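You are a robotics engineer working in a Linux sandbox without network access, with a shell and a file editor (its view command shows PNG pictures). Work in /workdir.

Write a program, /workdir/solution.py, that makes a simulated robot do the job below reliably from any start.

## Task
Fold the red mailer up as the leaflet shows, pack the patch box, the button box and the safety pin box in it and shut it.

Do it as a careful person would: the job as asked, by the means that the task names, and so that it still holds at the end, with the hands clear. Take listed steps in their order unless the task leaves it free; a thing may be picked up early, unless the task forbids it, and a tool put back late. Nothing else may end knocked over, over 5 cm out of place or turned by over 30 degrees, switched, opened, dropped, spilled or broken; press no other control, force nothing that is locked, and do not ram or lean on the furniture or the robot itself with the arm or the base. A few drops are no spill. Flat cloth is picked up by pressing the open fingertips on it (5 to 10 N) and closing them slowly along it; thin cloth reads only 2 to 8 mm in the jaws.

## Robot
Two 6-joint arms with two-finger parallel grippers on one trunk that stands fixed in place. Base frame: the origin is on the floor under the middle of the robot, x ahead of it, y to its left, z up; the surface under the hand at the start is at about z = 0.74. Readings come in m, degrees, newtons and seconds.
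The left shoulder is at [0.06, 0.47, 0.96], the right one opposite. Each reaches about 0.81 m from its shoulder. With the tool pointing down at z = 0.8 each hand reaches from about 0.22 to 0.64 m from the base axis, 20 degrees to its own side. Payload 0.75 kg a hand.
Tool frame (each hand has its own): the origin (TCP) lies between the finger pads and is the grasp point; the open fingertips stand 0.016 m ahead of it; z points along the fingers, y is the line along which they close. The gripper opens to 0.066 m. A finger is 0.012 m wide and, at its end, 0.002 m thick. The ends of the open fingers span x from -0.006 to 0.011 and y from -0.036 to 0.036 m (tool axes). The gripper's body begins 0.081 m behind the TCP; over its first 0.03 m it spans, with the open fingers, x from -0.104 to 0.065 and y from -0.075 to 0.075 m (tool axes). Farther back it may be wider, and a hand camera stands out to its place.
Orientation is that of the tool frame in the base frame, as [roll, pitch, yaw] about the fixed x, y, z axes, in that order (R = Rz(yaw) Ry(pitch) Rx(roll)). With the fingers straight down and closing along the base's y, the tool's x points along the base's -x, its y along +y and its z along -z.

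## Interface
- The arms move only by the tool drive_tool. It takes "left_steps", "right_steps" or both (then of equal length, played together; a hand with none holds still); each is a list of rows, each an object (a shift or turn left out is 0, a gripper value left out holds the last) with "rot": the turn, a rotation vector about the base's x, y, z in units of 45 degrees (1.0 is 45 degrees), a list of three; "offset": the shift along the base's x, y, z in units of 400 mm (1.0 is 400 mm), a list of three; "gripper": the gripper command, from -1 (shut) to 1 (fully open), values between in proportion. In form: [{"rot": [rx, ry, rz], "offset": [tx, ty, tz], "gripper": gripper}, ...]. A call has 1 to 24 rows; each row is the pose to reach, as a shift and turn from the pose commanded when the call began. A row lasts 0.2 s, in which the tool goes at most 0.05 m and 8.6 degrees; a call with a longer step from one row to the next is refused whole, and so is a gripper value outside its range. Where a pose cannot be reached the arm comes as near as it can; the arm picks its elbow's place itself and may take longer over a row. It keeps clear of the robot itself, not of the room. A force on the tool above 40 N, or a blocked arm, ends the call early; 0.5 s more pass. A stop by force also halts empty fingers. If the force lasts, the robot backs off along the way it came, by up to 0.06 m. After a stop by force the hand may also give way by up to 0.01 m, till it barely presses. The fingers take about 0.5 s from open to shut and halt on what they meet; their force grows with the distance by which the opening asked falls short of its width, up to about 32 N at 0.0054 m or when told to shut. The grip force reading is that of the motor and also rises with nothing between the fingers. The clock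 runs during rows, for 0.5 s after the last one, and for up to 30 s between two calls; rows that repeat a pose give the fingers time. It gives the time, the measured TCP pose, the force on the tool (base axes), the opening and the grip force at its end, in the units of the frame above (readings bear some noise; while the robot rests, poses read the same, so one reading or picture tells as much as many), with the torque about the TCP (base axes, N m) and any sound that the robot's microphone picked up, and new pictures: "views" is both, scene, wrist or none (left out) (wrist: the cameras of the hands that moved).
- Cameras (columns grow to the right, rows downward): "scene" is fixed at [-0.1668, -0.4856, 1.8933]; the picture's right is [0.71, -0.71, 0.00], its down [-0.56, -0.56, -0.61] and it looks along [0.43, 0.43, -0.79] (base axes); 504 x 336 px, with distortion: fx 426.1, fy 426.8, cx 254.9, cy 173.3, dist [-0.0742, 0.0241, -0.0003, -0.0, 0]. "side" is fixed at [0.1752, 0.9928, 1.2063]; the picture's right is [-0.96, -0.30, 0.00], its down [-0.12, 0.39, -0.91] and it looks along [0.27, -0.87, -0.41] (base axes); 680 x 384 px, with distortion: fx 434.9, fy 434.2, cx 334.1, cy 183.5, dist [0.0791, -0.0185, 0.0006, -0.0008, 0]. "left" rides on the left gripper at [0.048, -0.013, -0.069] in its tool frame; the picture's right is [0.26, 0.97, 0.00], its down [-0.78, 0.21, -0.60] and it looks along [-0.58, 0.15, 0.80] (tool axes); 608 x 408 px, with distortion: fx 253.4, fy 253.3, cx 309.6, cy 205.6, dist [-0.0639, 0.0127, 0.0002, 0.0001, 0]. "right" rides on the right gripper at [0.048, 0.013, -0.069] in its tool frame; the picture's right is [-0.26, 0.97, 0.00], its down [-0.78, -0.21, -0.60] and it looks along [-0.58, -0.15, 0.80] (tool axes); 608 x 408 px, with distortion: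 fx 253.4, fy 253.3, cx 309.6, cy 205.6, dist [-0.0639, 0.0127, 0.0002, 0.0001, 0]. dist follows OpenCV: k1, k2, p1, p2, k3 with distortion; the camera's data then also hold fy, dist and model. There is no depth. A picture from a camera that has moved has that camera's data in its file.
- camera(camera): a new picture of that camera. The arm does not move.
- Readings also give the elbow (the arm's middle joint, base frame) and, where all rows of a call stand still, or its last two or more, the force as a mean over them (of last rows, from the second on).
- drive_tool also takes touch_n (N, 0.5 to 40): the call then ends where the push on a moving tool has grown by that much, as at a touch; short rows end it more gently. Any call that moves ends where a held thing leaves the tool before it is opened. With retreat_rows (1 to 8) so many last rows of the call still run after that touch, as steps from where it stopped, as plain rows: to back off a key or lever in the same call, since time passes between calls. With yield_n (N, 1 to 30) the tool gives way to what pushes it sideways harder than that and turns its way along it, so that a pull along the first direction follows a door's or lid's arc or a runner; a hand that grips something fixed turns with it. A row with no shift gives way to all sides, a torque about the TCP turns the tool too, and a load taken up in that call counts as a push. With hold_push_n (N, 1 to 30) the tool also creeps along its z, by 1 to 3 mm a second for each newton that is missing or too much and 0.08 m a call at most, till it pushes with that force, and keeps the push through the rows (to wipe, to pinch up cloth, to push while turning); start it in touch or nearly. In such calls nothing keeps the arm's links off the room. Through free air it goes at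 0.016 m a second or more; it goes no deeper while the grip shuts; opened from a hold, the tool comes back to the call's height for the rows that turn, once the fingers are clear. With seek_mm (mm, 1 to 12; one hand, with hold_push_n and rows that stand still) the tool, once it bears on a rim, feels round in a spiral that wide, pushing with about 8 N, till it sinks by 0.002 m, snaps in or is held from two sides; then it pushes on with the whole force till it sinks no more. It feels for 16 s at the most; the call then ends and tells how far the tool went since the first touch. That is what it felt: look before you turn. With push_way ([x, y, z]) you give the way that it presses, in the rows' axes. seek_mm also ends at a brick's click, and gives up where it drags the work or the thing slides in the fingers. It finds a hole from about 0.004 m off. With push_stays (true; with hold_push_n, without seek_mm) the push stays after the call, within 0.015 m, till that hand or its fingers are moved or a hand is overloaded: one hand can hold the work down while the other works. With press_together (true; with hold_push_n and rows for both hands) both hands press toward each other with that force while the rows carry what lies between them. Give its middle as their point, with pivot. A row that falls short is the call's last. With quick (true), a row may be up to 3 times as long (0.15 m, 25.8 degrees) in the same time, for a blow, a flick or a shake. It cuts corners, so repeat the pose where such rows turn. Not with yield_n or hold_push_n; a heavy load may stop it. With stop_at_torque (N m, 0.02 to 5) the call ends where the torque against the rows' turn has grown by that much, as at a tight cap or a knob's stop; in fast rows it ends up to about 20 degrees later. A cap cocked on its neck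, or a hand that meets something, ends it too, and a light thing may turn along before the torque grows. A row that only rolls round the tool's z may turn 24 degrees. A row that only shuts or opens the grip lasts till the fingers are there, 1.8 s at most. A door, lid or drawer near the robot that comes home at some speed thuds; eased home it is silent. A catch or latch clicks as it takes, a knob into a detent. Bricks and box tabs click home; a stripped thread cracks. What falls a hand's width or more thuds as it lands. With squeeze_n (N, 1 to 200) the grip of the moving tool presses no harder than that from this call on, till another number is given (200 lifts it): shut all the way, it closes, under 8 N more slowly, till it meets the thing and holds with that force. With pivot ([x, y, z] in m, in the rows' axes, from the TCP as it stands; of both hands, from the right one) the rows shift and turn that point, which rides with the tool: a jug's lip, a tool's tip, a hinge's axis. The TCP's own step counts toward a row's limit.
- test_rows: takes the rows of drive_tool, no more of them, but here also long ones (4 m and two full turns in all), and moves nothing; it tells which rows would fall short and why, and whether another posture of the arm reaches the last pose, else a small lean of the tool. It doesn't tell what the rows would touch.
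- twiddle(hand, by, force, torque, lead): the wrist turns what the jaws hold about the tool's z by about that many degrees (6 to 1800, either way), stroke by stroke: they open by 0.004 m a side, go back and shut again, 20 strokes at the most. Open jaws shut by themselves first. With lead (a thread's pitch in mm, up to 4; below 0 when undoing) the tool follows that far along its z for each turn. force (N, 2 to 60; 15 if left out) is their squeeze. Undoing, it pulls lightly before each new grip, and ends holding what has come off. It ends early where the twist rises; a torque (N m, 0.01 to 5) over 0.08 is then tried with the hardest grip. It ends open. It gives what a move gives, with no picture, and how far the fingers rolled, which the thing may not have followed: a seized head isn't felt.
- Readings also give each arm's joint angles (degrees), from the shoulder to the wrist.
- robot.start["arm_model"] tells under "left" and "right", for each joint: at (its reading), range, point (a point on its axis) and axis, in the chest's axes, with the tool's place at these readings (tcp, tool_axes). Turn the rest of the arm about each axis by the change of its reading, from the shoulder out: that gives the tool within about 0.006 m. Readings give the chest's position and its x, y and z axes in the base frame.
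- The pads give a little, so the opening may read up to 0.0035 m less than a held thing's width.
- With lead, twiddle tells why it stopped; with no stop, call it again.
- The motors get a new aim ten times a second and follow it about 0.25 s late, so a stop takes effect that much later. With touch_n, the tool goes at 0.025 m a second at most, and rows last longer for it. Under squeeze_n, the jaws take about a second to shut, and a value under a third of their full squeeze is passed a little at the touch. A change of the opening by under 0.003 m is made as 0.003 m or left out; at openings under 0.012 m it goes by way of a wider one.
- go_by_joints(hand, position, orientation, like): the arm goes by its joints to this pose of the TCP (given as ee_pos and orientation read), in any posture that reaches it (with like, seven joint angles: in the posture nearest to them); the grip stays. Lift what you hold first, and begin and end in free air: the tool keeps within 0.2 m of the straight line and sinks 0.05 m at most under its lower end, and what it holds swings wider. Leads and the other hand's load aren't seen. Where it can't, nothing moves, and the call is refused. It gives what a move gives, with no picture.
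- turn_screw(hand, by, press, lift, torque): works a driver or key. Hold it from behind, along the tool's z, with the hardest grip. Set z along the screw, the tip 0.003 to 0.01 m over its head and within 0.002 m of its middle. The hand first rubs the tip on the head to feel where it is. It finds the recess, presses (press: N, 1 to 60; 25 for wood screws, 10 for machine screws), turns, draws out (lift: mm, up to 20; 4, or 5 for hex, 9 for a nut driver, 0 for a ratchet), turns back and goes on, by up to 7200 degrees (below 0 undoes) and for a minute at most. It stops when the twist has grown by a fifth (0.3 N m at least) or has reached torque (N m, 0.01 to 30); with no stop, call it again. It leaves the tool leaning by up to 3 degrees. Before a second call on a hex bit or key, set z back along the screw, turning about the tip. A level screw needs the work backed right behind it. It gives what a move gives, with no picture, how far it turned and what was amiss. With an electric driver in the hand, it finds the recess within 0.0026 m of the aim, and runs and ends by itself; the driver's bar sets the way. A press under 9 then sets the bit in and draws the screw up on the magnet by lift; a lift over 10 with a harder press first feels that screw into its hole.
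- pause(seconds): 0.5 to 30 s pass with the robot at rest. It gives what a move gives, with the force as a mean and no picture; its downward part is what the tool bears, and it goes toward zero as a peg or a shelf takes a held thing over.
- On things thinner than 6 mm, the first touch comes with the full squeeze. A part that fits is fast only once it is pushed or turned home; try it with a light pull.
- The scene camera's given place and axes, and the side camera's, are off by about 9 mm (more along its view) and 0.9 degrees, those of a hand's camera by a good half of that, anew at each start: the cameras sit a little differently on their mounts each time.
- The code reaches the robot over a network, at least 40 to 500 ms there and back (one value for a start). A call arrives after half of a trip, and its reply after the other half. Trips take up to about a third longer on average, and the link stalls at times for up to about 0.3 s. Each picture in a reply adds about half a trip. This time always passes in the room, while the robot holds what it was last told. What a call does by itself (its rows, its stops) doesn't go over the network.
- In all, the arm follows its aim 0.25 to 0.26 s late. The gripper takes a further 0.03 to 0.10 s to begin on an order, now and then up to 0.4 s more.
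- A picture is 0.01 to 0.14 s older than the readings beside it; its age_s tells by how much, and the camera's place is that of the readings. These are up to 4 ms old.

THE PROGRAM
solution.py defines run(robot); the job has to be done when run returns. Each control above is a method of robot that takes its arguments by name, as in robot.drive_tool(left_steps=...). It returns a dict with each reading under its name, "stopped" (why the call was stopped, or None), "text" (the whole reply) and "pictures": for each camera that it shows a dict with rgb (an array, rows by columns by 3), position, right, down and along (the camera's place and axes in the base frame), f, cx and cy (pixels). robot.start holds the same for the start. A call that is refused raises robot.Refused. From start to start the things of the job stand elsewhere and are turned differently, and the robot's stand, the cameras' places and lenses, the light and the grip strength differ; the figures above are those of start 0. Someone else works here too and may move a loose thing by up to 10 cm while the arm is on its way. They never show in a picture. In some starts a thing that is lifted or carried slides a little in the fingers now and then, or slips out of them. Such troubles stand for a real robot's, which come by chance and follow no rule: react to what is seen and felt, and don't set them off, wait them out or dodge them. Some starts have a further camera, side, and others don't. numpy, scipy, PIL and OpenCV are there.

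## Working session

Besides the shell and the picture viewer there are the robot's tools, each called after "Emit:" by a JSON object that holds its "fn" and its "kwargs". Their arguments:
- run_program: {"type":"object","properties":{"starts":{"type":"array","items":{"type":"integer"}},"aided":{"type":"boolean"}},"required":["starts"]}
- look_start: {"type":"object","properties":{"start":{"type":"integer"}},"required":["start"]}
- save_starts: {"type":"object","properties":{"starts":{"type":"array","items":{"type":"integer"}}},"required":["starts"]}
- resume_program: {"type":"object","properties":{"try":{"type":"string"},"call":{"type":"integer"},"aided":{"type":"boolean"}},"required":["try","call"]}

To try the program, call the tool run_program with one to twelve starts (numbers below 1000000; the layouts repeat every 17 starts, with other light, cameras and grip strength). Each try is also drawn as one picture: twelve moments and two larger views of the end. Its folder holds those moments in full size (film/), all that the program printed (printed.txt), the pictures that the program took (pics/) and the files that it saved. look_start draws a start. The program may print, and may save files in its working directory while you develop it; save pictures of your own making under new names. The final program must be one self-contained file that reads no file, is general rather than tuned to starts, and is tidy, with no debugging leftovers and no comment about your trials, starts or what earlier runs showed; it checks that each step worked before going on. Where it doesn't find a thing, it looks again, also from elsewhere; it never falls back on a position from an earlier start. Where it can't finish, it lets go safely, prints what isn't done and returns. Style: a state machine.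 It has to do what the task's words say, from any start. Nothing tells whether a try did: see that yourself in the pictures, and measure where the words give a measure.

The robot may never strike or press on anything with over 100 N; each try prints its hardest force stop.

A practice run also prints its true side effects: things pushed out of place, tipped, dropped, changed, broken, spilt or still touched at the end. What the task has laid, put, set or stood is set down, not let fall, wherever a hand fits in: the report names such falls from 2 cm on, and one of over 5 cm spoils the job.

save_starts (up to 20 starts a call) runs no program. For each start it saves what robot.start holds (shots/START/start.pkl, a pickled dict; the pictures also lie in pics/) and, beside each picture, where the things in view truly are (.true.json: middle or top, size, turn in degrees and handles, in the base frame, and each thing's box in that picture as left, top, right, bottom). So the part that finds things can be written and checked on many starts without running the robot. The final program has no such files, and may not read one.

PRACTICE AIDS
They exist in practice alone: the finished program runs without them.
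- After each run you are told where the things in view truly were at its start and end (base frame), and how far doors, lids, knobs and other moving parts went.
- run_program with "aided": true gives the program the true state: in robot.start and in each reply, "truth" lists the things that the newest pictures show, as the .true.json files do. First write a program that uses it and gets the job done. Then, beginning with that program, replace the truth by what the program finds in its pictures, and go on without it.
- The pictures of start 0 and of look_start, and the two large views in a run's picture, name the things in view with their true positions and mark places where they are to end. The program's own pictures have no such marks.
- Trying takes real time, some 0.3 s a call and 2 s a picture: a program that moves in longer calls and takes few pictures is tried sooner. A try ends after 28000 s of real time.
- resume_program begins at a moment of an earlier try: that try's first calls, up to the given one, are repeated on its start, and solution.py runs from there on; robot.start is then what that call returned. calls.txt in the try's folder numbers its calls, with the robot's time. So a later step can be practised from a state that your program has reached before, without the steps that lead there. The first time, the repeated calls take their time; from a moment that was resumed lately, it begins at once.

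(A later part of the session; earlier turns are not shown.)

View /workdir/v/all_left.png

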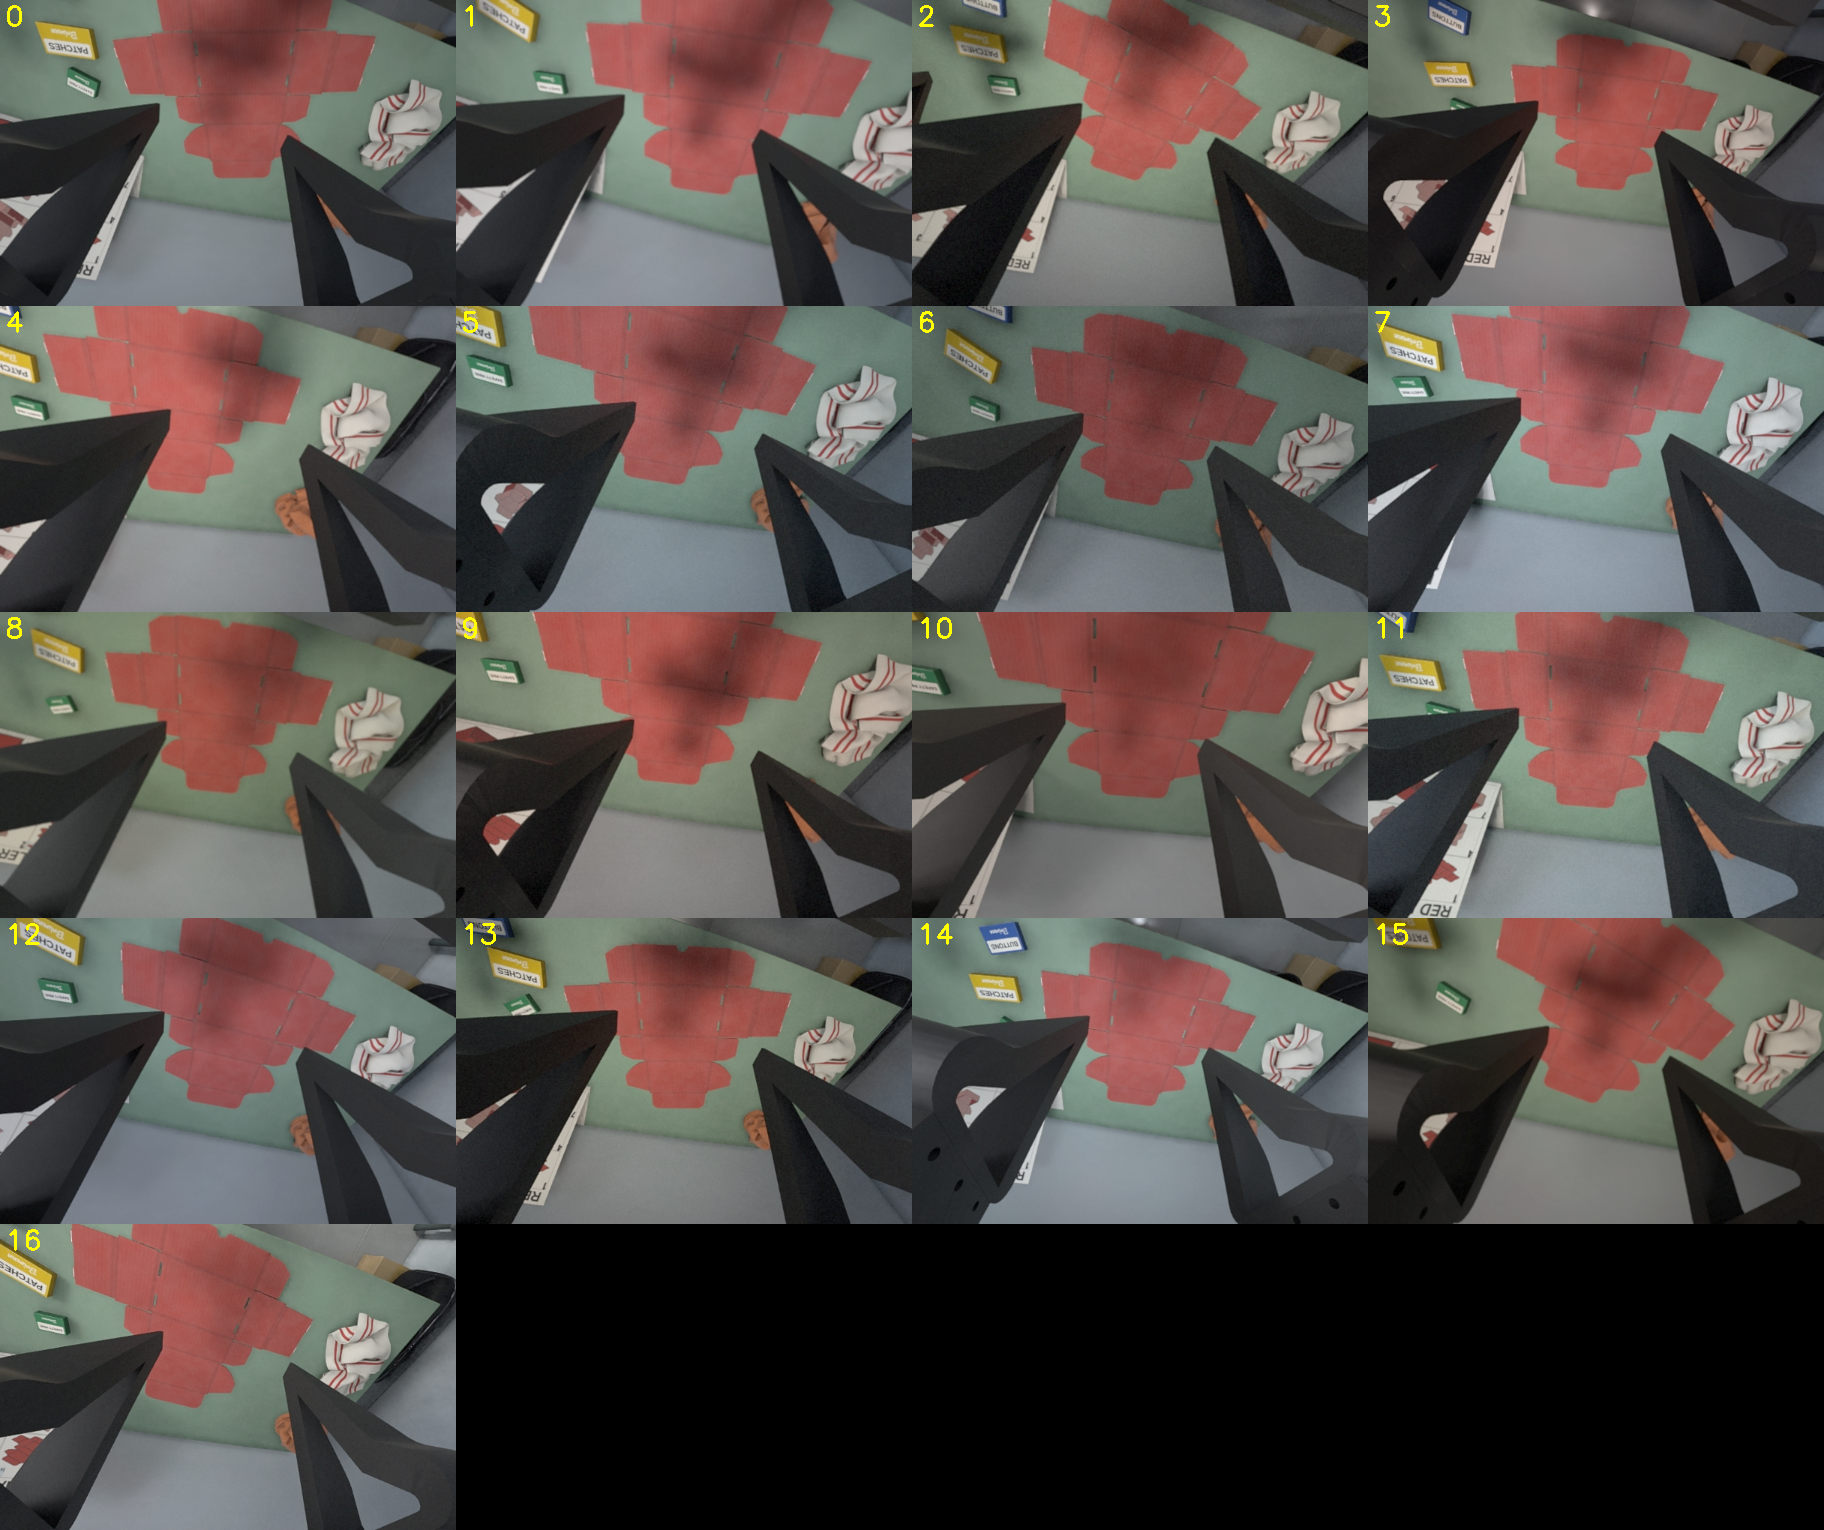

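View /workdir/v/c.png

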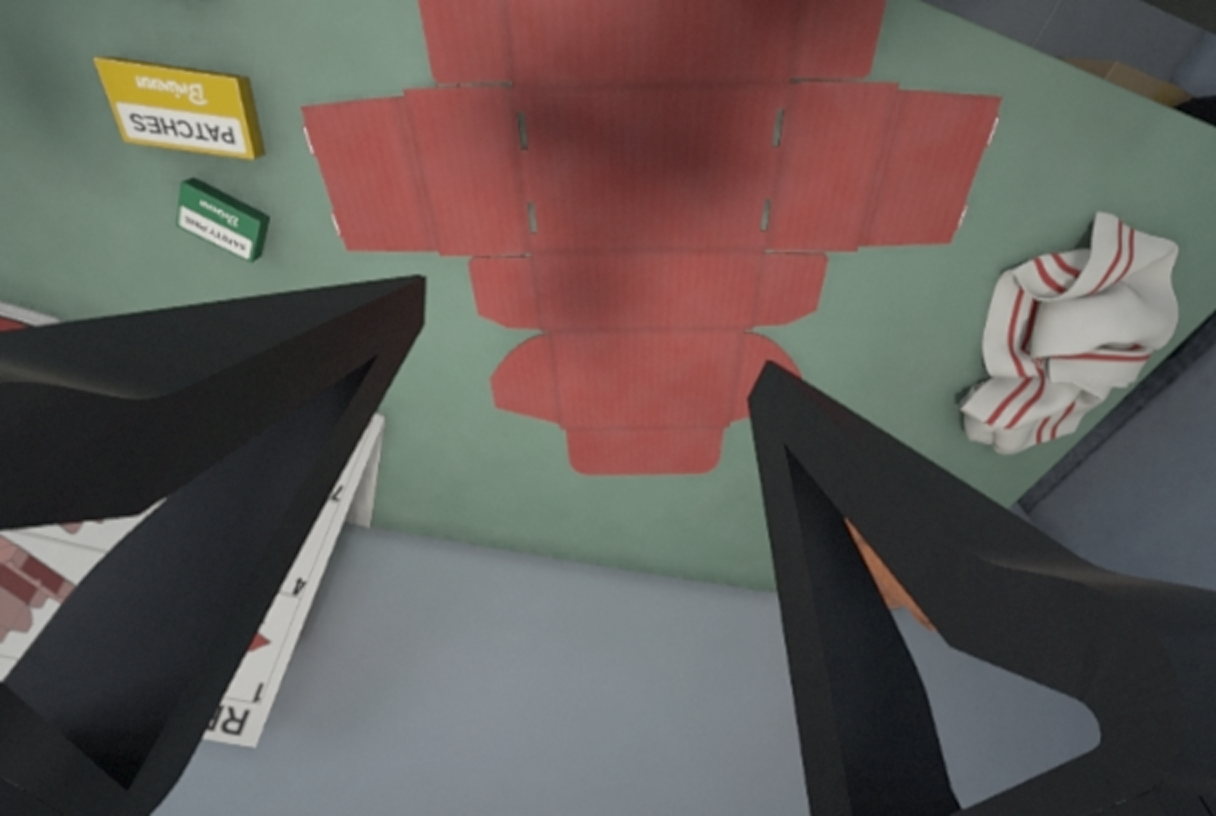

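```bash
cd /workdir; python3 - <<'E'
import json,glob,pickle
import numpy as np, collections
acc=collections.defaultdict(list)
for s in range(17):
    T={}
    for f in glob.glob(f'shots/{s}/pics/*.true.json'):
        for t in json.load(open(f))['things']: T[t['name']]=t
    m=T['red mailer']; c=np.array(m['centre'])
    # precise yaw
    a=np.array(T['red mailer left outer wall']['pivot'])-np.array(T['red mailer right inner wall']['pivot'])
    a=a/np.linalg.norm(a); Y=a; X=np.cross(Y,[0,0,1]); R=np.array([X,Y,[0,0,1]])
    for n,t in T.items():
        if n.startswith('red mailer '):
            for k in ['centre','pivot','top']:
                if k in t: acc[n,k].append(R@(np.array(t[k])-c))
            if 'handles' in t: acc[n,'handle'].append(R@(np.array(t['handles'][0])-c))
            if 'axis' in t: acc[n,'axis'].append(R@np.array(t['axis'])/1000)
            if 'shut_open' in t: acc[n,'so'].append(np.array(t['shut_open'])/1000)
    if 'mailer leaflet' in T: print(s,T['mailer leaflet'])
for k in sorted(acc): print(k,len(acc[k]),np.round(np.mean(acc[k],0)*1000,1),np.round(np.std(acc[k],0)*1000,1))
E
```

```text
8 {'name': 'mailer leaflet', 'centre': [0.715, -0.118, 0.873], 'size': [0.42, 0.193, 0.265], 'yaw': -94.0, 'tilt': 0, 'foot_top_z': [0.74, 1.005], 'box': [-5, 152, 74, 338]}
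('red mailer back wall', 'axis') 16 [-0. -1.  0.] [0. 0. 0.]
('red mailer back wall', 'centre') 16 [95.5 -0.1  0. ] [0.3 0.4 0. ]
('red mailer back wall', 'pivot') 16 [59.1 -0.1  0. ] [0.3 0.3 0. ]
('red mailer back wall', 'so') 16 [90.  0.] [0. 0.]
('red mailer front wall', 'axis') 17 [0. 1. 0.] [0. 0. 0.]
('red mailer front wall', 'centre') 17 [-95.1  -0.2   0. ] [0.4 0.4 0. ]
('red mailer front wall', 'pivot') 17 [-58.9  -0.1   0. ] [0.3 0.5 0. ]
('red mailer front wall', 'so') 17 [90.  0.] [0. 0.]
('red mailer inside', 'top') 17 [ 4.  -0.1  2. ] [0.1 0.4 0. ]
('red mailer left back ear', 'axis') 14 [ 1. -0.  0.] [0. 0. 0.]
('red mailer left back ear', 'centre') 14 [ 94.  121.2   0. ] [0.3 0.4 0. ]
('red mailer left back ear', 'handle') 14 [ 90.3 141.7   0. ] [0.5 0.4 0. ]
('red mailer left back ear', 'pivot') 14 [96.3 94.6  0. ] [0.5 0.4 0. ]
('red mailer left back ear', 'so') 14 [90.  0.] [0. 0.]
('red mailer left front ear', 'axis') 17 [ 1. -0.  0.] [0. 0. 0.]
('red mailer left front ear', 'centre') 17 [-94.1 121.3   0. ] [0.5 0.4 0. ]
('red mailer left front ear', 'handle') 17 [-90.2 141.9   0. ] [0.4 0.4 0. ]
('red mailer left front ear', 'pivot') 17 [-96.1  94.8   0. ] [0.5 0.5 0. ]
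('red mailer left front ear', 'so') 17 [90.  0.] [0. 0.]
('red mailer left inner wall', 'axis') 2 [ 1. -0.  0.] [0. 0. 0.]
('red mailer left inner wall', 'centre') 2 [ -0.8 213.6   0. ] [0.2 0.4 0. ]
('red mailer left inner wall', 'handle') 2 [ -0.8 242.2   0. ] [0.3 0.  0. ]
('red mailer left inner wall', 'pivot') 2 [-1.00e-01  1.78e+02  0.00e+00] [0.1 0.1 0. ]
('red mailer left inner wall', 'so') 2 [90.  0.] [0. 0.]
('red mailer left outer wall', 'axis') 17 [ 1. -0.  0.] [0. 0. 0.]
('red mailer left outer wall', 'centre') 17 [  0.  134.7   0. ] [0.5 0.4 0. ]
('red mailer left outer wall', 'pivot') 17 [-0.  98.2  0. ] [0.2 0.4 0. ]
('red mailer left outer wall', 'so') 17 [90.  0.] [0. 0.]
('red mailer left wall top', 'axis') 13 [ 1. -0.  0.] [0. 0. 0.]
('red mailer left wall top', 'centre') 13 [-1.000e-01  1.747e+02  0.000e+00] [0.5 0.3 0. ]
('red mailer left wall top', 'pivot') 13 [ -0.  171.2   0. ] [0.3 0.4 0. ]
('red mailer left wall top', 'so') 13 [90.  0.] [0. 0.]
('red mailer lid', 'axis') 4 [-0. -1.  0.] [0. 0. 0.]
('red mailer lid', 'centre') 4 [189.6  -0.4   0. ] [0.3 0.3 0. ]
('red mailer lid', 'pivot') 4 [132.3  -0.3   0. ] [0.3 0.5 0. ]
('red mailer lid', 'so') 4 [90.  0.] [0. 0.]
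('red mailer right back ear', 'axis') 16 [-1.  0.  0.] [0. 0. 0.]
('red mailer right back ear', 'centre') 16 [  94.2 -121.7    0. ] [0.3 0.4 0. ]
('red mailer right back ear', 'handle') 16 [  90.3 -141.9    0. ] [0.5 0.4 0. ]
('red mailer right back ear', 'pivot') 16 [ 96.3 -95.    0. ] [0.5 0.4 0. ]
('red mailer right back ear', 'so') 16 [90.  0.] [0. 0.]
('red mailer right front ear', 'axis') 16 [-1.  0.  0.] [0. 0. 0.]
('red mailer right front ear', 'centre') 16 [ -94.2 -121.6    0. ] [0.4 0.4 0. ]
('red mailer right front ear', 'handle') 16 [ -90.2 -142.     0. ] [0.3 0.5 0. ]
('red mailer right front ear', 'pivot') 16 [-96.2 -95.    0. ] [0.4 0.6 0. ]
('red mailer right front ear', 'so') 16 [90.  0.] [0. 0.]
('red mailer right inner wall', 'axis') 17 [-1.  0.  0.] [0. 0. 0.]
('red mailer right inner wall', 'centre') 17 [-1.000e-01 -2.142e+02  0.000e+00] [0.5 0.4 0. ]
('red mailer right inner wall', 'handle') 17 [  -0.  -242.5    0. ] [0.6 0.4 0. ]
('red mailer right inner wall', 'pivot') 17 [  -0.  -178.3    0. ] [0.2 0.4 0. ]
('red mailer right inner wall', 'so') 17 [90.  0.] [0. 0.]
('red mailer right lid wing', 'axis') 1 [-1.  0.  0.] [0. 0. 0.]
('red mailer right lid wing', 'centre') 1 [ 188.3 -114.4    0. ] [0. 0. 0.]
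('red mailer right lid wing', 'handle') 1 [ 199.5 -142.9    0. ] [0. 0. 0.]
('red mailer right lid wing', 'pivot') 1 [187.4 -87.2   0. ] [0. 0. 0.]
('red mailer right lid wing', 'so') 1 [90.  0.] [0. 0.]
('red mailer right outer wall', 'axis') 17 [-1.  0.  0.] [0. 0. 0.]
('red mailer right outer wall', 'centre') 17 [   0.  -135.2    0. ] [0.4 0.3 0. ]
('red mailer right outer wall', 'pivot') 17 [ -0.  -98.5   0. ] [0.3 0.4 0. ]
('red mailer right outer wall', 'so') 17 [90.  0.] [0. 0.]
('red mailer right wall top', 'axis') 17 [-1.  0.  0.] [0. 0. 0.]
('red mailer right wall top', 'centre') 17 [  -0. -175.    0.] [0.5 0.4 0. ]
('red mailer right wall top', 'pivot') 17 [   0.  -171.4    0. ] [0.5 0.4 0. ]
('red mailer right wall top', 'so') 17 [90.  0.] [0. 0.]
```

```bash
cd /workdir; cat > lib0.py <<'E'
import json,glob,pickle,numpy as np,cv2
def truth(s):
    T={}
    for f in glob.glob(f'shots/{s}/pics/*.true.json'):
        for t in json.load(open(f))['things']: T[t['name']]=t
    return T
def mframe(T):
    m=T['red mailer']; c=np.array(m['centre'])
    a=np.array(T['red mailer left outer wall']['pivot'])-np.array(T['red mailer right inner wall']['pivot'])
    a=a/np.linalg.norm(a); Y=a; X=np.cross(Y,[0,0,1]); R=np.array([X,Y,[0,0,1]]).T
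    return c,R
def project(p,P):
    R=np.array([p['right'],p['down'],p['along']]); Q=(P-np.array(p['position']))@R.T
    x=Q[...,0]/Q[...,2]; y=Q[...,1]/Q[...,2]; k1,k2,p1,p2,k3=p['dist']; r2=x*x+y*y; g=1+k1*r2+k2*r2**2+k3*r2**3
    xd=x*g+2*p1*x*y+p2*(r2+2*x*x); yd=y*g+p1*(r2+2*y*y)+2*p2*x*y
    return np.stack([p['f']*xd+p['cx'],p['fy']*yd+p['cy']],-1)
E
python3 - <<'E'
from lib0 import *
xs=np.arange(360,-200,-0.5)/1000; ys=np.arange(300,-300,-0.5)/1000
G=np.stack(np.meshgrid(xs,ys,indexing='ij'),-1)
ims=[]
for s in range(17):
    T=truth(s); c,R=mframe(T); d=pickle.load(open(f'shots/{s}/start.pkl','rb'))
    P=c+G[...,0:1]*R[:,0]+G[...,1:2]*R[:,1]+[0,0,.0015]
    for cam in ['left','side','scene']:
        p=d['pictures'][cam]; uv=project(p,P).astype('float32')
        im=cv2.remap(p['rgb'],uv[...,0],uv[...,1],cv2.INTER_CUBIC)
        ims.append((s,cam,im))
sel=[i for i in ims if (i[0],i[1]) in [(0,'side'),(8,'scene'),(3,'left'),(13,'side'),(14,'left'),(3,'side')]]
out=np.vstack([np.hstack([cv2.resize(i[2],None,fx=.5,fy=.5,interpolation=cv2.INTER_AREA) for i in sel[k:k+3]]) for k in (0,3)])
cv2.imwrite('v/a.png',out[...,::-1])
pickle.dump(ims,open('/tmp/rect.pkl','wb'))
E
```

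```text
(no output)
```

View /workdir/v/a.png

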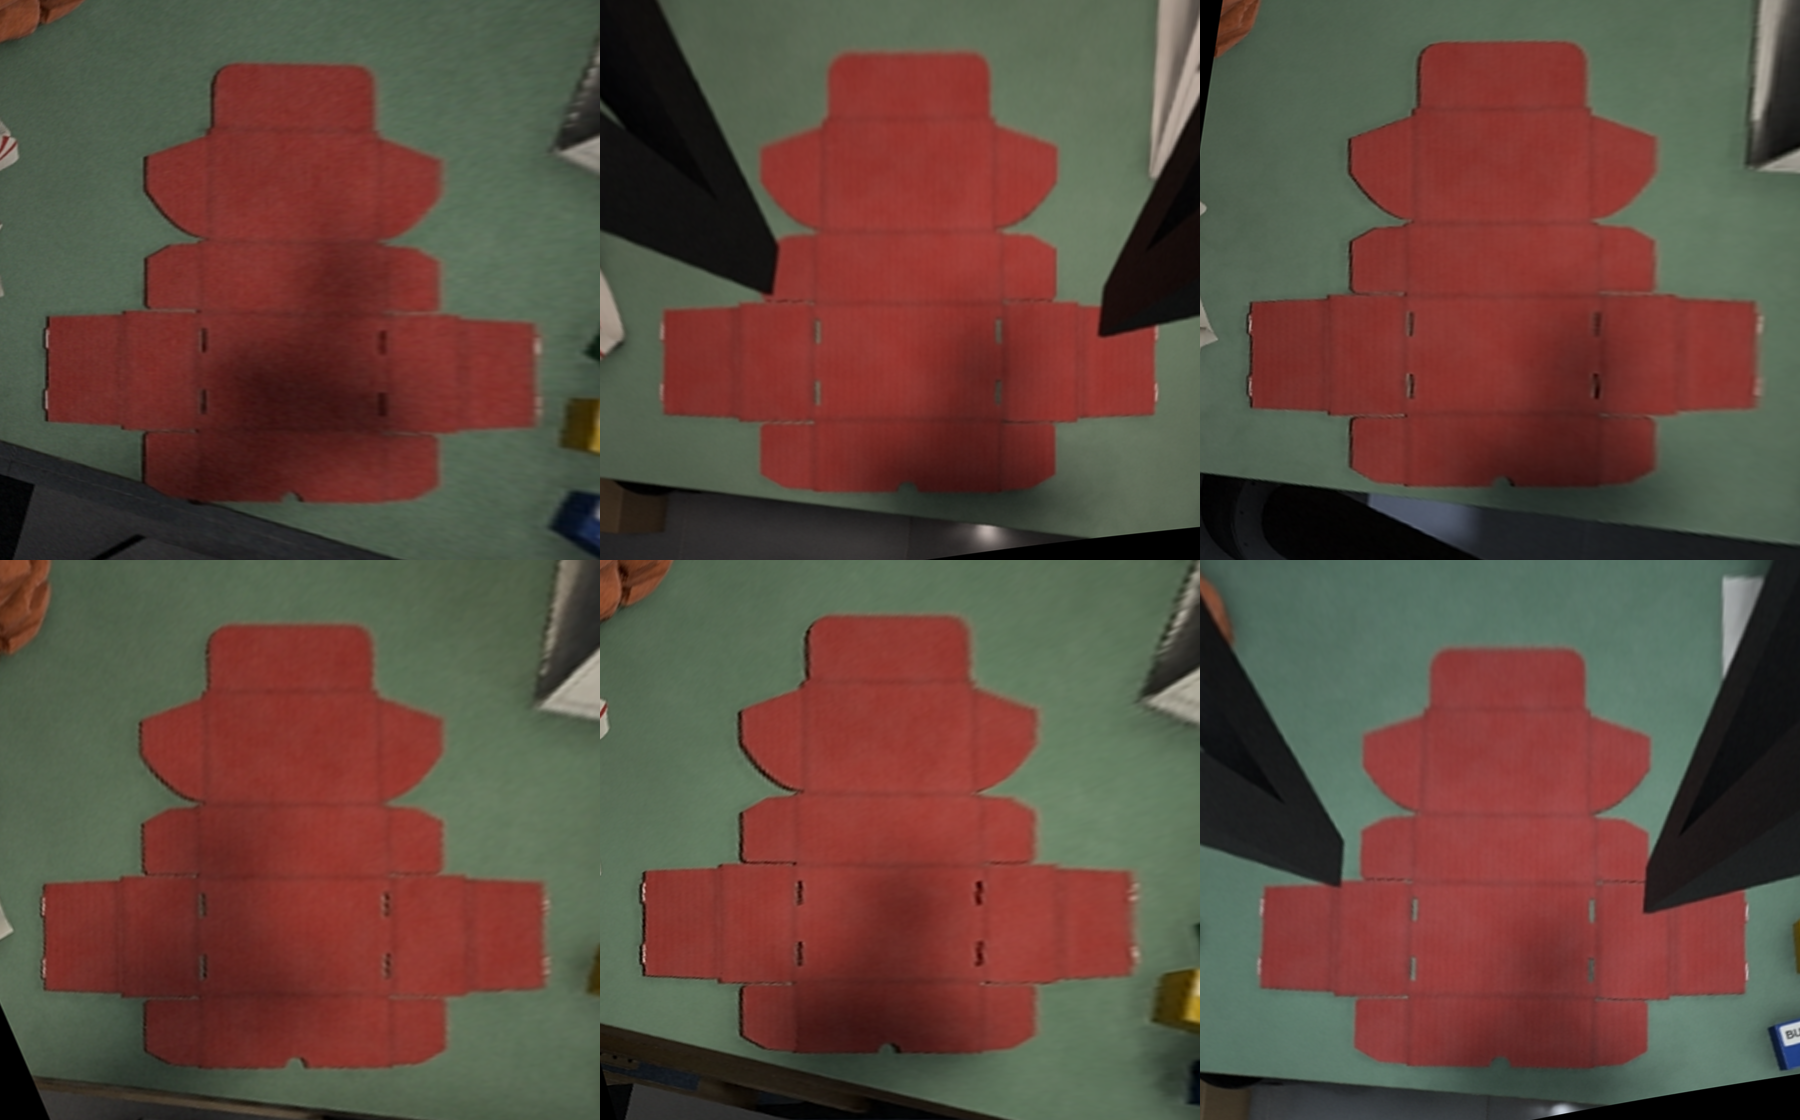

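```bash
cd /workdir; python3 - <<'E'
import pickle,numpy as np,cv2
ims=pickle.load(open('/tmp/rect.pkl','rb'))
def red(im):
    f=im.astype('float32')+4; return np.clip(((f[...,0]-f[...,1])/(f[...,0]+f[...,1])+0.05)/0.4,0,1)
ref=[i[2] for i in ims if i[:2]==(3,'side')][0]
rr=cv2.GaussianBlur(red(ref),(0,0),3)
acc=[];Hs=[]
mask=cv2.dilate((rr>.5).astype('uint8'),np.ones((61,61)))
for s,cam,im in ims:
    r=cv2.GaussianBlur(red(im),(0,0),3)
    if abs((r>.5).sum()/(rr>.5).sum()-1)>0.12: continue
    H=np.eye(3,dtype='float32')
    try:
        for sg in (12,3):
            cc,H=cv2.findTransformECC(cv2.GaussianBlur(rr,(0,0),sg),cv2.GaussianBlur(r,(0,0),sg),H,cv2.MOTION_HOMOGRAPHY,(3,60,1e-5),None,1)
    except Exception as e: continue
    if cc>0.975:
        acc.append(cv2.warpPerspective(im,H,im.shape[1::-1],flags=cv2.INTER_CUBIC|cv2.WARP_INVERSE_MAP)); Hs.append(H); print(s,cam,round(cc,3),end='; ')
avg=np.median(np.array(acc),0).astype('uint8')
Hm=np.mean([h/h[2,2] for h in Hs],0)
avg=cv2.warpPerspective(avg,Hm,avg.shape[1::-1],flags=cv2.INTER_CUBIC)
cv2.imwrite('v/avg.png',avg[...,::-1])
big=cv2.resize(avg,None,fx=1.5,fy=1.5,interpolation=cv2.INTER_CUBIC)
big=np.clip(big.astype(float)*1.4,0,255).astype('uint8')
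for x in range(-140,340,20):
    r=int((360-x)*3); cv2.putText(big,str(x),(0,r),0,.45,(255,255,0),1); 
    for y in range(-260,280,20): cv2.circle(big,(int((300-y)*3),r),1,(255,255,255),-1)
for y in range(-260,280,20): cv2.putText(big,str(y),(int((300-y)*3)-12,60),0,.45,(255,255,0),1)
cv2.imwrite('v/a.png',big[40:1560,:,::-1])
c=max(cv2.findContours((red(avg)>.5).astype('uint8'),cv2.RETR_EXTERNAL,cv2.CHAIN_APPROX_NONE)[0],key=len)
p=cv2.approxPolyDP(c,2,True)[:,0]
print([(float(360-b/2),float(300-a/2)) for a,b in p])
E
```

```text
0 side 0.99; 1 scene 0.99; 2 side 0.986; 2 scene 0.985; 3 side 1.0; 3 scene 0.983; 6 left 0.989; 6 side 0.979; 8 left 0.988; 8 scene 0.993; 9 scene 0.988; 11 left 0.981; 11 scene 0.99; 12 scene 0.989; 13 side 0.988; 15 side 0.985; [(310.5, 78.0), (303.0, 87.0), (294.5, 90.5), (280.5, 91.0), (273.0, 89.5), (250.5, 91.0), (239.5, 98.5), (218.0, 156.5), (213.0, 159.0), (187.5, 159.5), (181.5, 158.0), (175.0, 154.0), (159.0, 141.0), (147.0, 127.5), (133.0, 102.0), (130.0, 105.0), (127.0, 133.0), (120.0, 147.5), (113.0, 156.5), (102.0, 158.0), (77.0, 158.0), (61.5, 156.0), (60.0, 161.0), (60.5, 176.0), (56.0, 184.5), (54.0, 252.0), (51.5, 257.0), (42.0, 258.5), (31.5, 257.0), (21.5, 259.0), (17.5, 257.0), (-30.0, 258.0), (-32.5, 256.5), (-41.5, 258.0), (-52.0, 256.0), (-53.5, 247.0), (-56.0, 183.5), (-60.5, 175.0), (-61.0, 156.5), (-62.5, 155.0), (-68.0, 157.5), (-112.5, 156.5), (-116.5, 153.5), (-128.0, 130.0), (-132.0, 93.5), (-131.5, 21.5), (-124.0, 13.5), (-122.0, 9.0), (-124.0, 1.5), (-130.5, -4.0), (-132.0, -9.5), (-132.0, -78.0), (-126.5, -119.0), (-115.0, -140.5), (-111.0, -142.5), (-68.0, -143.0), (-62.0, -141.0), (-60.0, -162.5), (-57.0, -166.5), (-54.5, -225.5), (-53.5, -235.0), (-51.5, -239.0), (-38.5, -242.5), (-24.0, -242.5), (-14.0,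 -240.5), (13.0, -240.5), (23.5, -242.5), (26.5, -241.0), (38.0, -242.5), (48.5, -240.5), (52.0, -234.0), (55.0, -167.5), (58.5, -161.0), (60.5, -142.5), (62.5, -140.5), (70.5, -143.0), (112.0, -141.5), (126.0, -118.0), (128.5, -91.5), (133.0, -87.5), (139.0, -101.0), (149.0, -116.0), (161.5, -128.5), (176.0, -140.0), (184.5, -143.5), (210.5, -143.5), (215.5, -142.0), (235.0, -89.0), (240.0, -80.5), (249.5, -75.0), (293.0, -75.0), (305.5, -69.0), (310.0, -62.5), (312.5, -42.5), (313.5, 65.5)]
```

View /workdir/v/a.png

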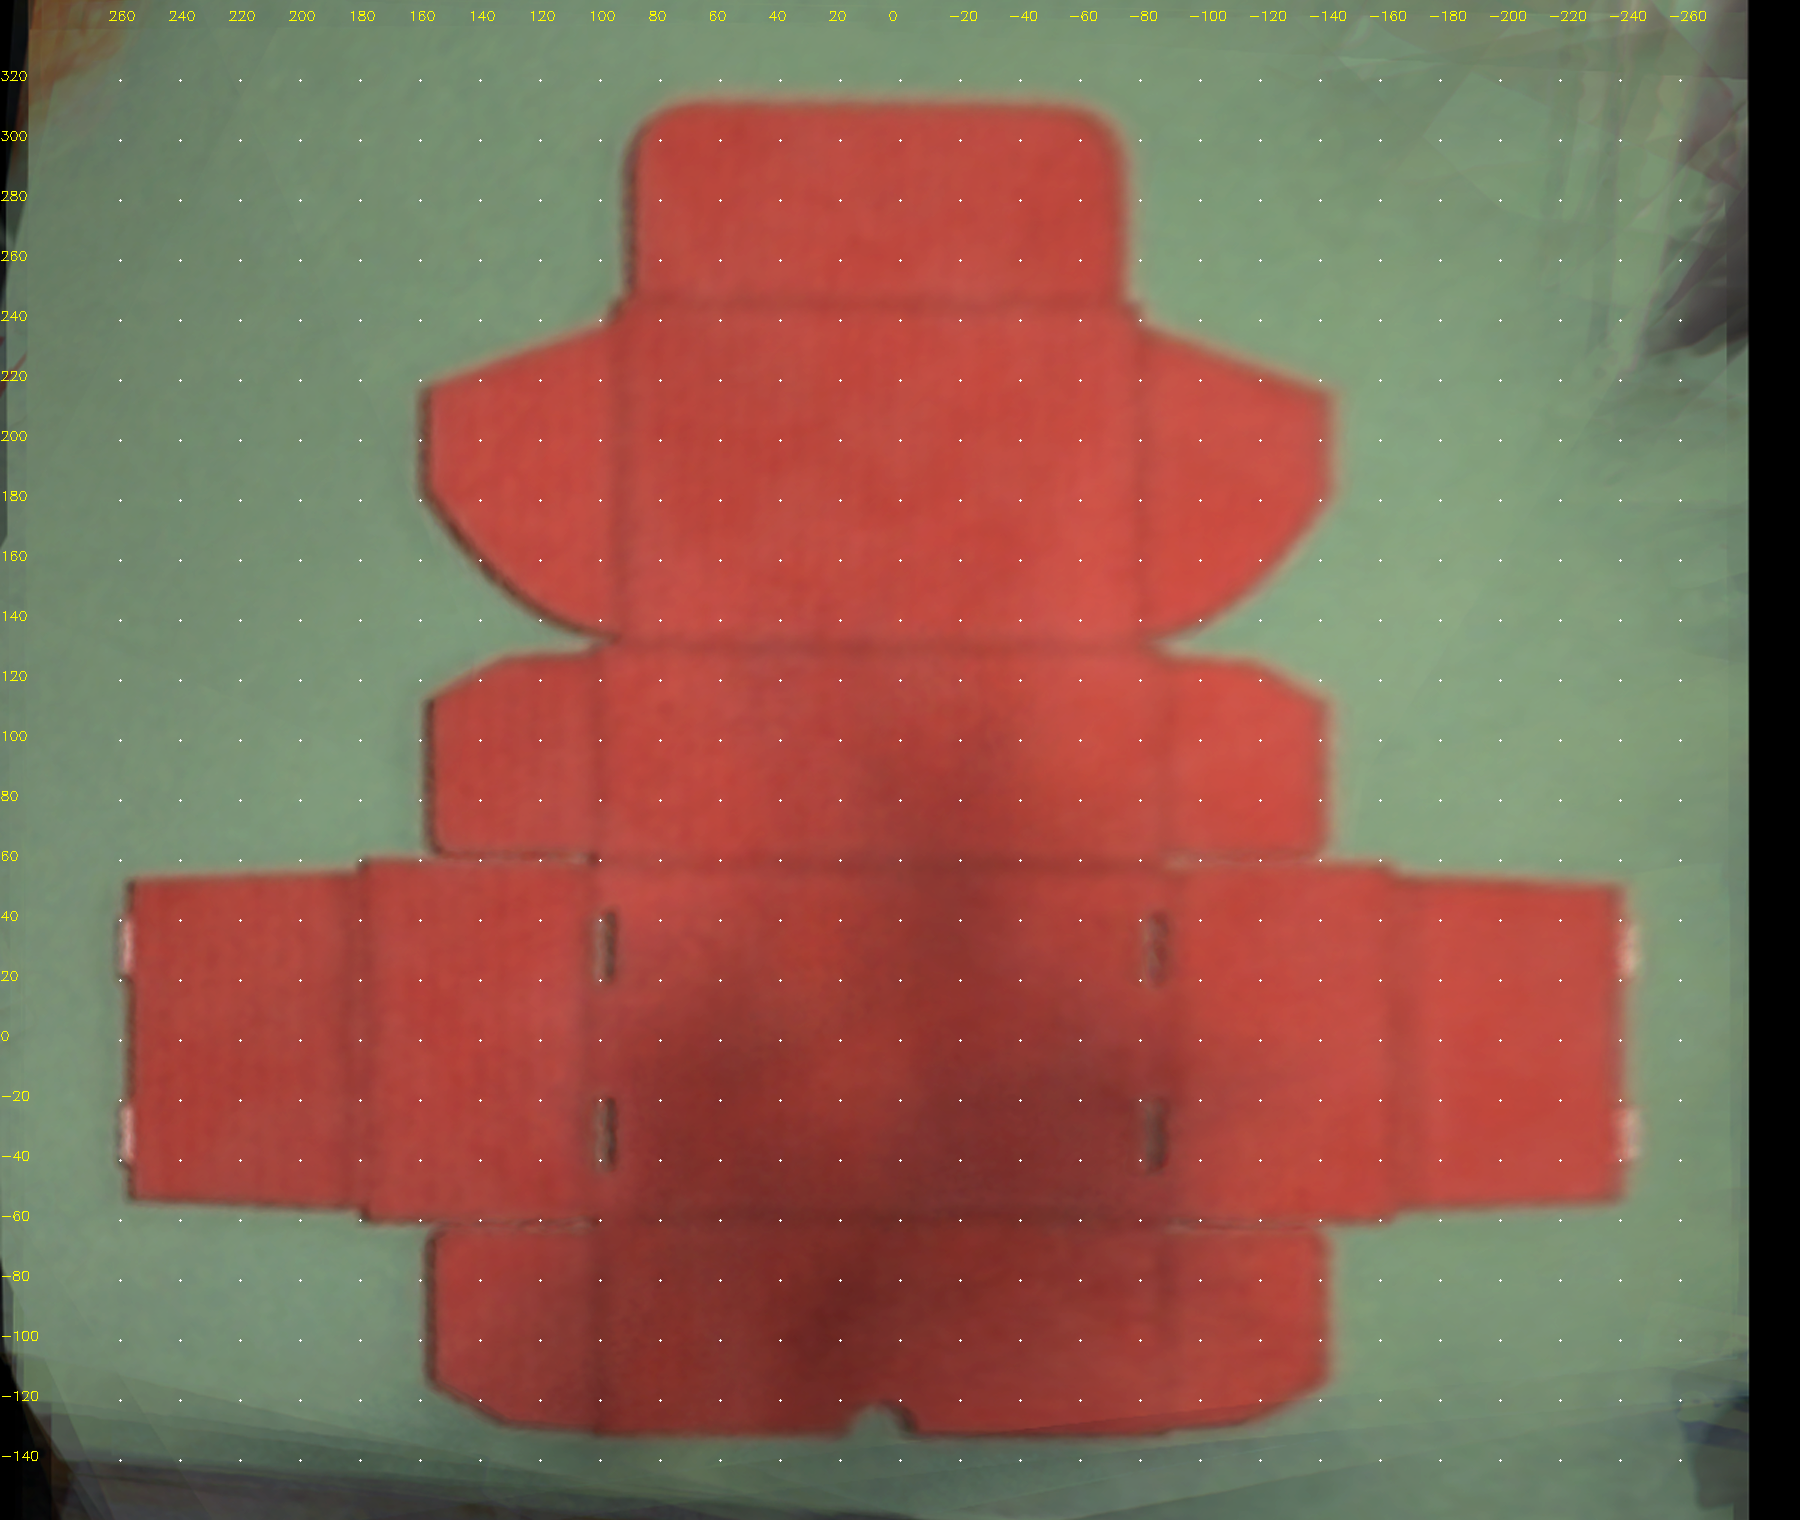

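```bash
cd /workdir
cat > solution.py <<'E'
import numpy as np, os, time, pickle
from scipy.spatial.transform import Rotation as Ro
def run(robot):
    print(os.getcwd(), os.listdir('.'), os.cpu_count())
    print([a for a in dir(robot) if not a.startswith('_')])
    s=robot.start
    print(s.keys())
    r=robot.drive_tool(left_steps=[{'offset':[0,0,-0.1*i],'gripper':-1} for i in (1,2,3)],views='both')
    print(r['text']); print(r.keys()); print(r['pictures'].keys())
    print(r.get('truth'))
    r=robot.drive_tool(left_steps=[{'offset':[0,0,-0.02*i]} for i in range(1,25)])
    print(r['text'])
    r=robot.drive_tool(left_steps=[{'offset':[0,0,-0.01*i]} for i in range(1,10)],touch_n=3)
    print(r['text'])
    r=robot.drive_tool(left_steps=[{'offset':[0,0,0]}])
    print(r['text'])
    r=robot.test_rows(right_steps=[{'offset':[0,1,-0.5]}])
    print(r)
    r=robot.camera(camera='side'); print(r['text'], r.keys())
    r=robot.camera(camera='left'); 
E
```

```text
(no output)
```

Emit:
{"fn": "run_program", "kwargs": {"starts": [0], "aided": true}}

```text
start 0: the program ran to its end; ended at 11 s after 7 calls; force stops 0; side effects: kit box is still touched; picture: runs/002_start0/film.png
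truly, at the start (base frame, m): red mailer middle [0.361, 0.286, 0.741], turned -74.0 degrees; patch box middle [0.398, -0.048, 0.748], turned -84.0 degrees; red mailer inside top [0.365, 0.287, 0.743], turned -74.0 degrees; button box middle [0.298, -0.054, 0.748], turned -105.0 degrees; safety pin box middle [0.476, -0.035, 0.748], turned -108.0 degrees; red mailer front wall middle [0.27, 0.26, 0.741], turned to 0.0 degrees (shut 90.0, open 0.0); red mailer right front ear middle [0.304, 0.143, 0.741], turned to -0.0 degrees (shut 90.0, open 0.0); red mailer right outer wall middle [0.398, 0.156, 0.741], turned to -0.0 degrees (shut 90.0, open 0.0); red mailer back wall middle [0.453, 0.312, 0.741], turned to -0.0 degrees (shut 90.0, open 0.0); red mailer right inner wall middle [0.42, 0.08, 0.741], turned to 0.0 degrees (shut 90.0, open 0.0); red mailer right wall top middle [0.409, 0.118, 0.741], turned to 0.0 degrees (shut 90.0, open 0.0); red mailer left front ear middle [0.237, 0.377, 0.741], turned to -0.0 degrees (shut 90.0, open 0.0); red mailer right back ear middle [0.485, 0.195, 0.741], turned to 0.0 degrees (shut 90.0, open 0.0); red mailer left outer wall middle [0.324, 0.416, 0.741], turned to -0.0 degrees (shut 90.0, open 0.0); red mailer left back ear middle [0.418, 0.428, 0.741], turned to 0.0 degrees (shut 90.0, open 0.0); red mailer left wall top middle [0.313, 0.454, 0.741], turned to 0.0 degrees (shut 90.0, open 0.0)
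truly, at the end (base frame, m): red mailer middle [0.361, 0.286, 0.742], turned -74.0 degrees; patch box middle [0.398, -0.048, 0.748], turned -84.0 degrees; red mailer inside top [0.365, 0.287, 0.743], turned -74.0 degrees; button box middle [0.298, -0.054, 0.748], turned -105.0 degrees; safety pin box middle [0.476, -0.035, 0.748], turned -108.0 degrees; red mailer front wall middle [0.27, 0.26, 0.742], turned to 0.0 degrees (shut 90.0, open 0.0); red mailer right front ear middle [0.304, 0.143, 0.742], turned to 0.0 degrees (shut 90.0, open 0.0); red mailer right outer wall middle [0.398, 0.156, 0.742], turned to 0.0 degrees (shut 90.0, open 0.0); red mailer back wall middle [0.453, 0.312, 0.742], turned to -0.0 degrees (shut 90.0, open 0.0); red mailer right wall top middle [0.409, 0.118, 0.742], turned to -0.0 degrees (shut 90.0, open 0.0); red mailer left front ear middle [0.237, 0.377, 0.742], turned to 0.0 degrees (shut 90.0, open 0.0); red mailer left outer wall middle [0.324, 0.416, 0.742], turned to 0.0 degrees (shut 90.0, open 0.0); red mailer right back ear middle [0.485, 0.195, 0.742], turned to 0.0 degrees (shut 90.0, open 0.0); red mailer right inner wall middle [0.42, 0.08, 0.742], turned to -0.0 degrees (shut 90.0, open 0.0); red mailer left back ear middle [0.418, 0.428, 0.742], turned to 0.0 degrees (shut 90.0, open 0.0); red mailer left wall top middle [0.313, 0.454, 0.742], turned to -0.0 degrees (shut 90.0, open 0.0)
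truly, parts that move: red mailer front wall turns from 90 (shut) to 0 (open) degrees: 0 at the start, 0 to 0 on the way, 0 at the end; red mailer right front ear turns from 90 (shut) to 0 (open) degrees: -0 at the start, -0 to -0 on the way, 0 at the end; red mailer right outer wall turns from 90 (shut) to 0 (open) degrees: -0 at the start, -0 to -0 on the way, 0 at the end; red mailer back wall turns from 90 (shut) to 0 (open) degrees: -0 at the start, -0 to -0 on the way, -0 at the end; red mailer right inner wall turns from 90 (shut) to 0 (open) degrees: 0 at the start, 0 to 0 on the way, -0 at the end; red mailer right wall top turns from 90 (shut) to 0 (open) degrees: 0 at the start, 0 to 0 on the way, -0 at the end; red mailer left front ear turns from 90 (shut) to 0 (open) degrees: -0 at the start, -0 to -0 on the way, 0 at the end; red mailer right back ear turns from 90 (shut) to 0 (open) degrees: 0 at the start, 0 to 0 on the way, 0 at the end
 'foot_top_z': [0.74, 0.756]}, {'name': 'safety pin box', 'centre': [0.476, -0.035, 0.748], 'size': [0.06, 0.04, 0.016], 'yaw': -108.0, 'tilt': 0, 'foot_top_z': [0.74, 0.756]}, {'name': 'red mailer front wall', 'centre': [0.27, 0.26, 0.742], 'moves': 'turns', 'axis': [-0.27, 0.96, 0.0], 'pivot': [0.304, 0.27, 0.741], 'now': 0.0, 'shut_open': [90.0, 0.0]}, {'name': 'red mailer right front ear', 'centre': [0.304, 0.143, 0.742], 'handles': [[0.313, 0.125, 0.742]], 'moves': 'turns', 'axis': [-0.96, -0.27, 0.0], 'pivot': [0.295, 0.168, 0.742], 'now': 0.0, 'shut_open': [90.0, 0.0]}, {'name': 'red mailer right outer wall', 'centre': [0.398, 0.156, 0.742], 'moves': 'turns', 'axis': [-0.96, -0.27, 0.0], 'pivot': [0.388, 0.191, 0.742], 'now': 0.0, 'shut_open': [90.0, 0.0]}, {'name': 'red mailer back wall', 'centre': [0.453, 0.312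, 0.742], 'moves': 'turns', 'axis': [0.27, -0.96, 0.0], 'pivot': [0.418, 0.302, 0.742], 'now': -0.0, 'shut_open': [90.0, 0.0]}, {'name': 'red mailer right wall top', 'centre': [0.409, 0.118, 0.742], 'moves': 'turns', 'axis': [-0.96, -0.27, 0.0], 'pivot': [0.408, 0.121, 0.742], 'now': -0.0, 'shut_open': [90.0, 0.0]}, {'name': 'red mailer left front ear', 'centre': [0.237, 0.377, 0.742], 'handles': [[0.235, 0.398, 0.742]], 'moves': 'turns', 'axis': [0.96, 0.27, 0.0], 'pivot': [0.243, 0.351, 0.742], 'now': 0.0, 'shut_open': [90.0, 0.0]}, {'name': 'red mailer left outer wall', 'centre': [0.324, 0.416, 0.742], 'moves': 'turns', 'axis': [0.96, 0.27, 0.0], 'pivot': [0.334, 0.38, 0.742], 'now': 0.0, 'shut_open': [90.0, 0.0]}, {'name': 'red mailer right back ear', 'centre': [0.485, 0.195, 0.742], 'handles': [[0.487, 0.174, 0.742]], 'moves': 'turns', 'axis': [-0.96, -0.27, 0.0], 'pivot': [0.48, 0.221, 0.742], 'now': 0.0, 'shut_open': [90.0, 0.0]}, {'name': 'red mailer right inner wall', 'centre': [0.42, 0.08, 0.742], 'handles': [[0.428, 0.053, 0.742]], 'moves': 'turns', 'axis': [-0.96, -0.27, 0.0], 'pivot': [0.41, 0.115, 0.742], 'now': -0.0, 'shut_open': [90.0, 0.0]}, {'name': 'red mailer left back ear', 'centre': [0.418, 0.428, 0.742], 'handles': [[0.409, 0.447, 0.742]], 'moves': 'turns', 'axis': [0.96, 0.27, 0.0], 'pivot': [0.428, 0.403, 0.742], 'now': 0.0, 'shut_open': [90.0, 0.0]}, {'name': 'red mailer left wall top', 'centre': [0.313, 0.454, 0.742], 'moves': 'turns', 'axis': [0.96, 0.27, 0.0], 'pivot': [0.314, 0.451, 0.742], 'now': 0.0, 'shut_open': [90.0, 0.0]}], 'pictures': {}}
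taken dict_keys(['stopped', 'text', 'taken', 'truth', 'pictures'])
```

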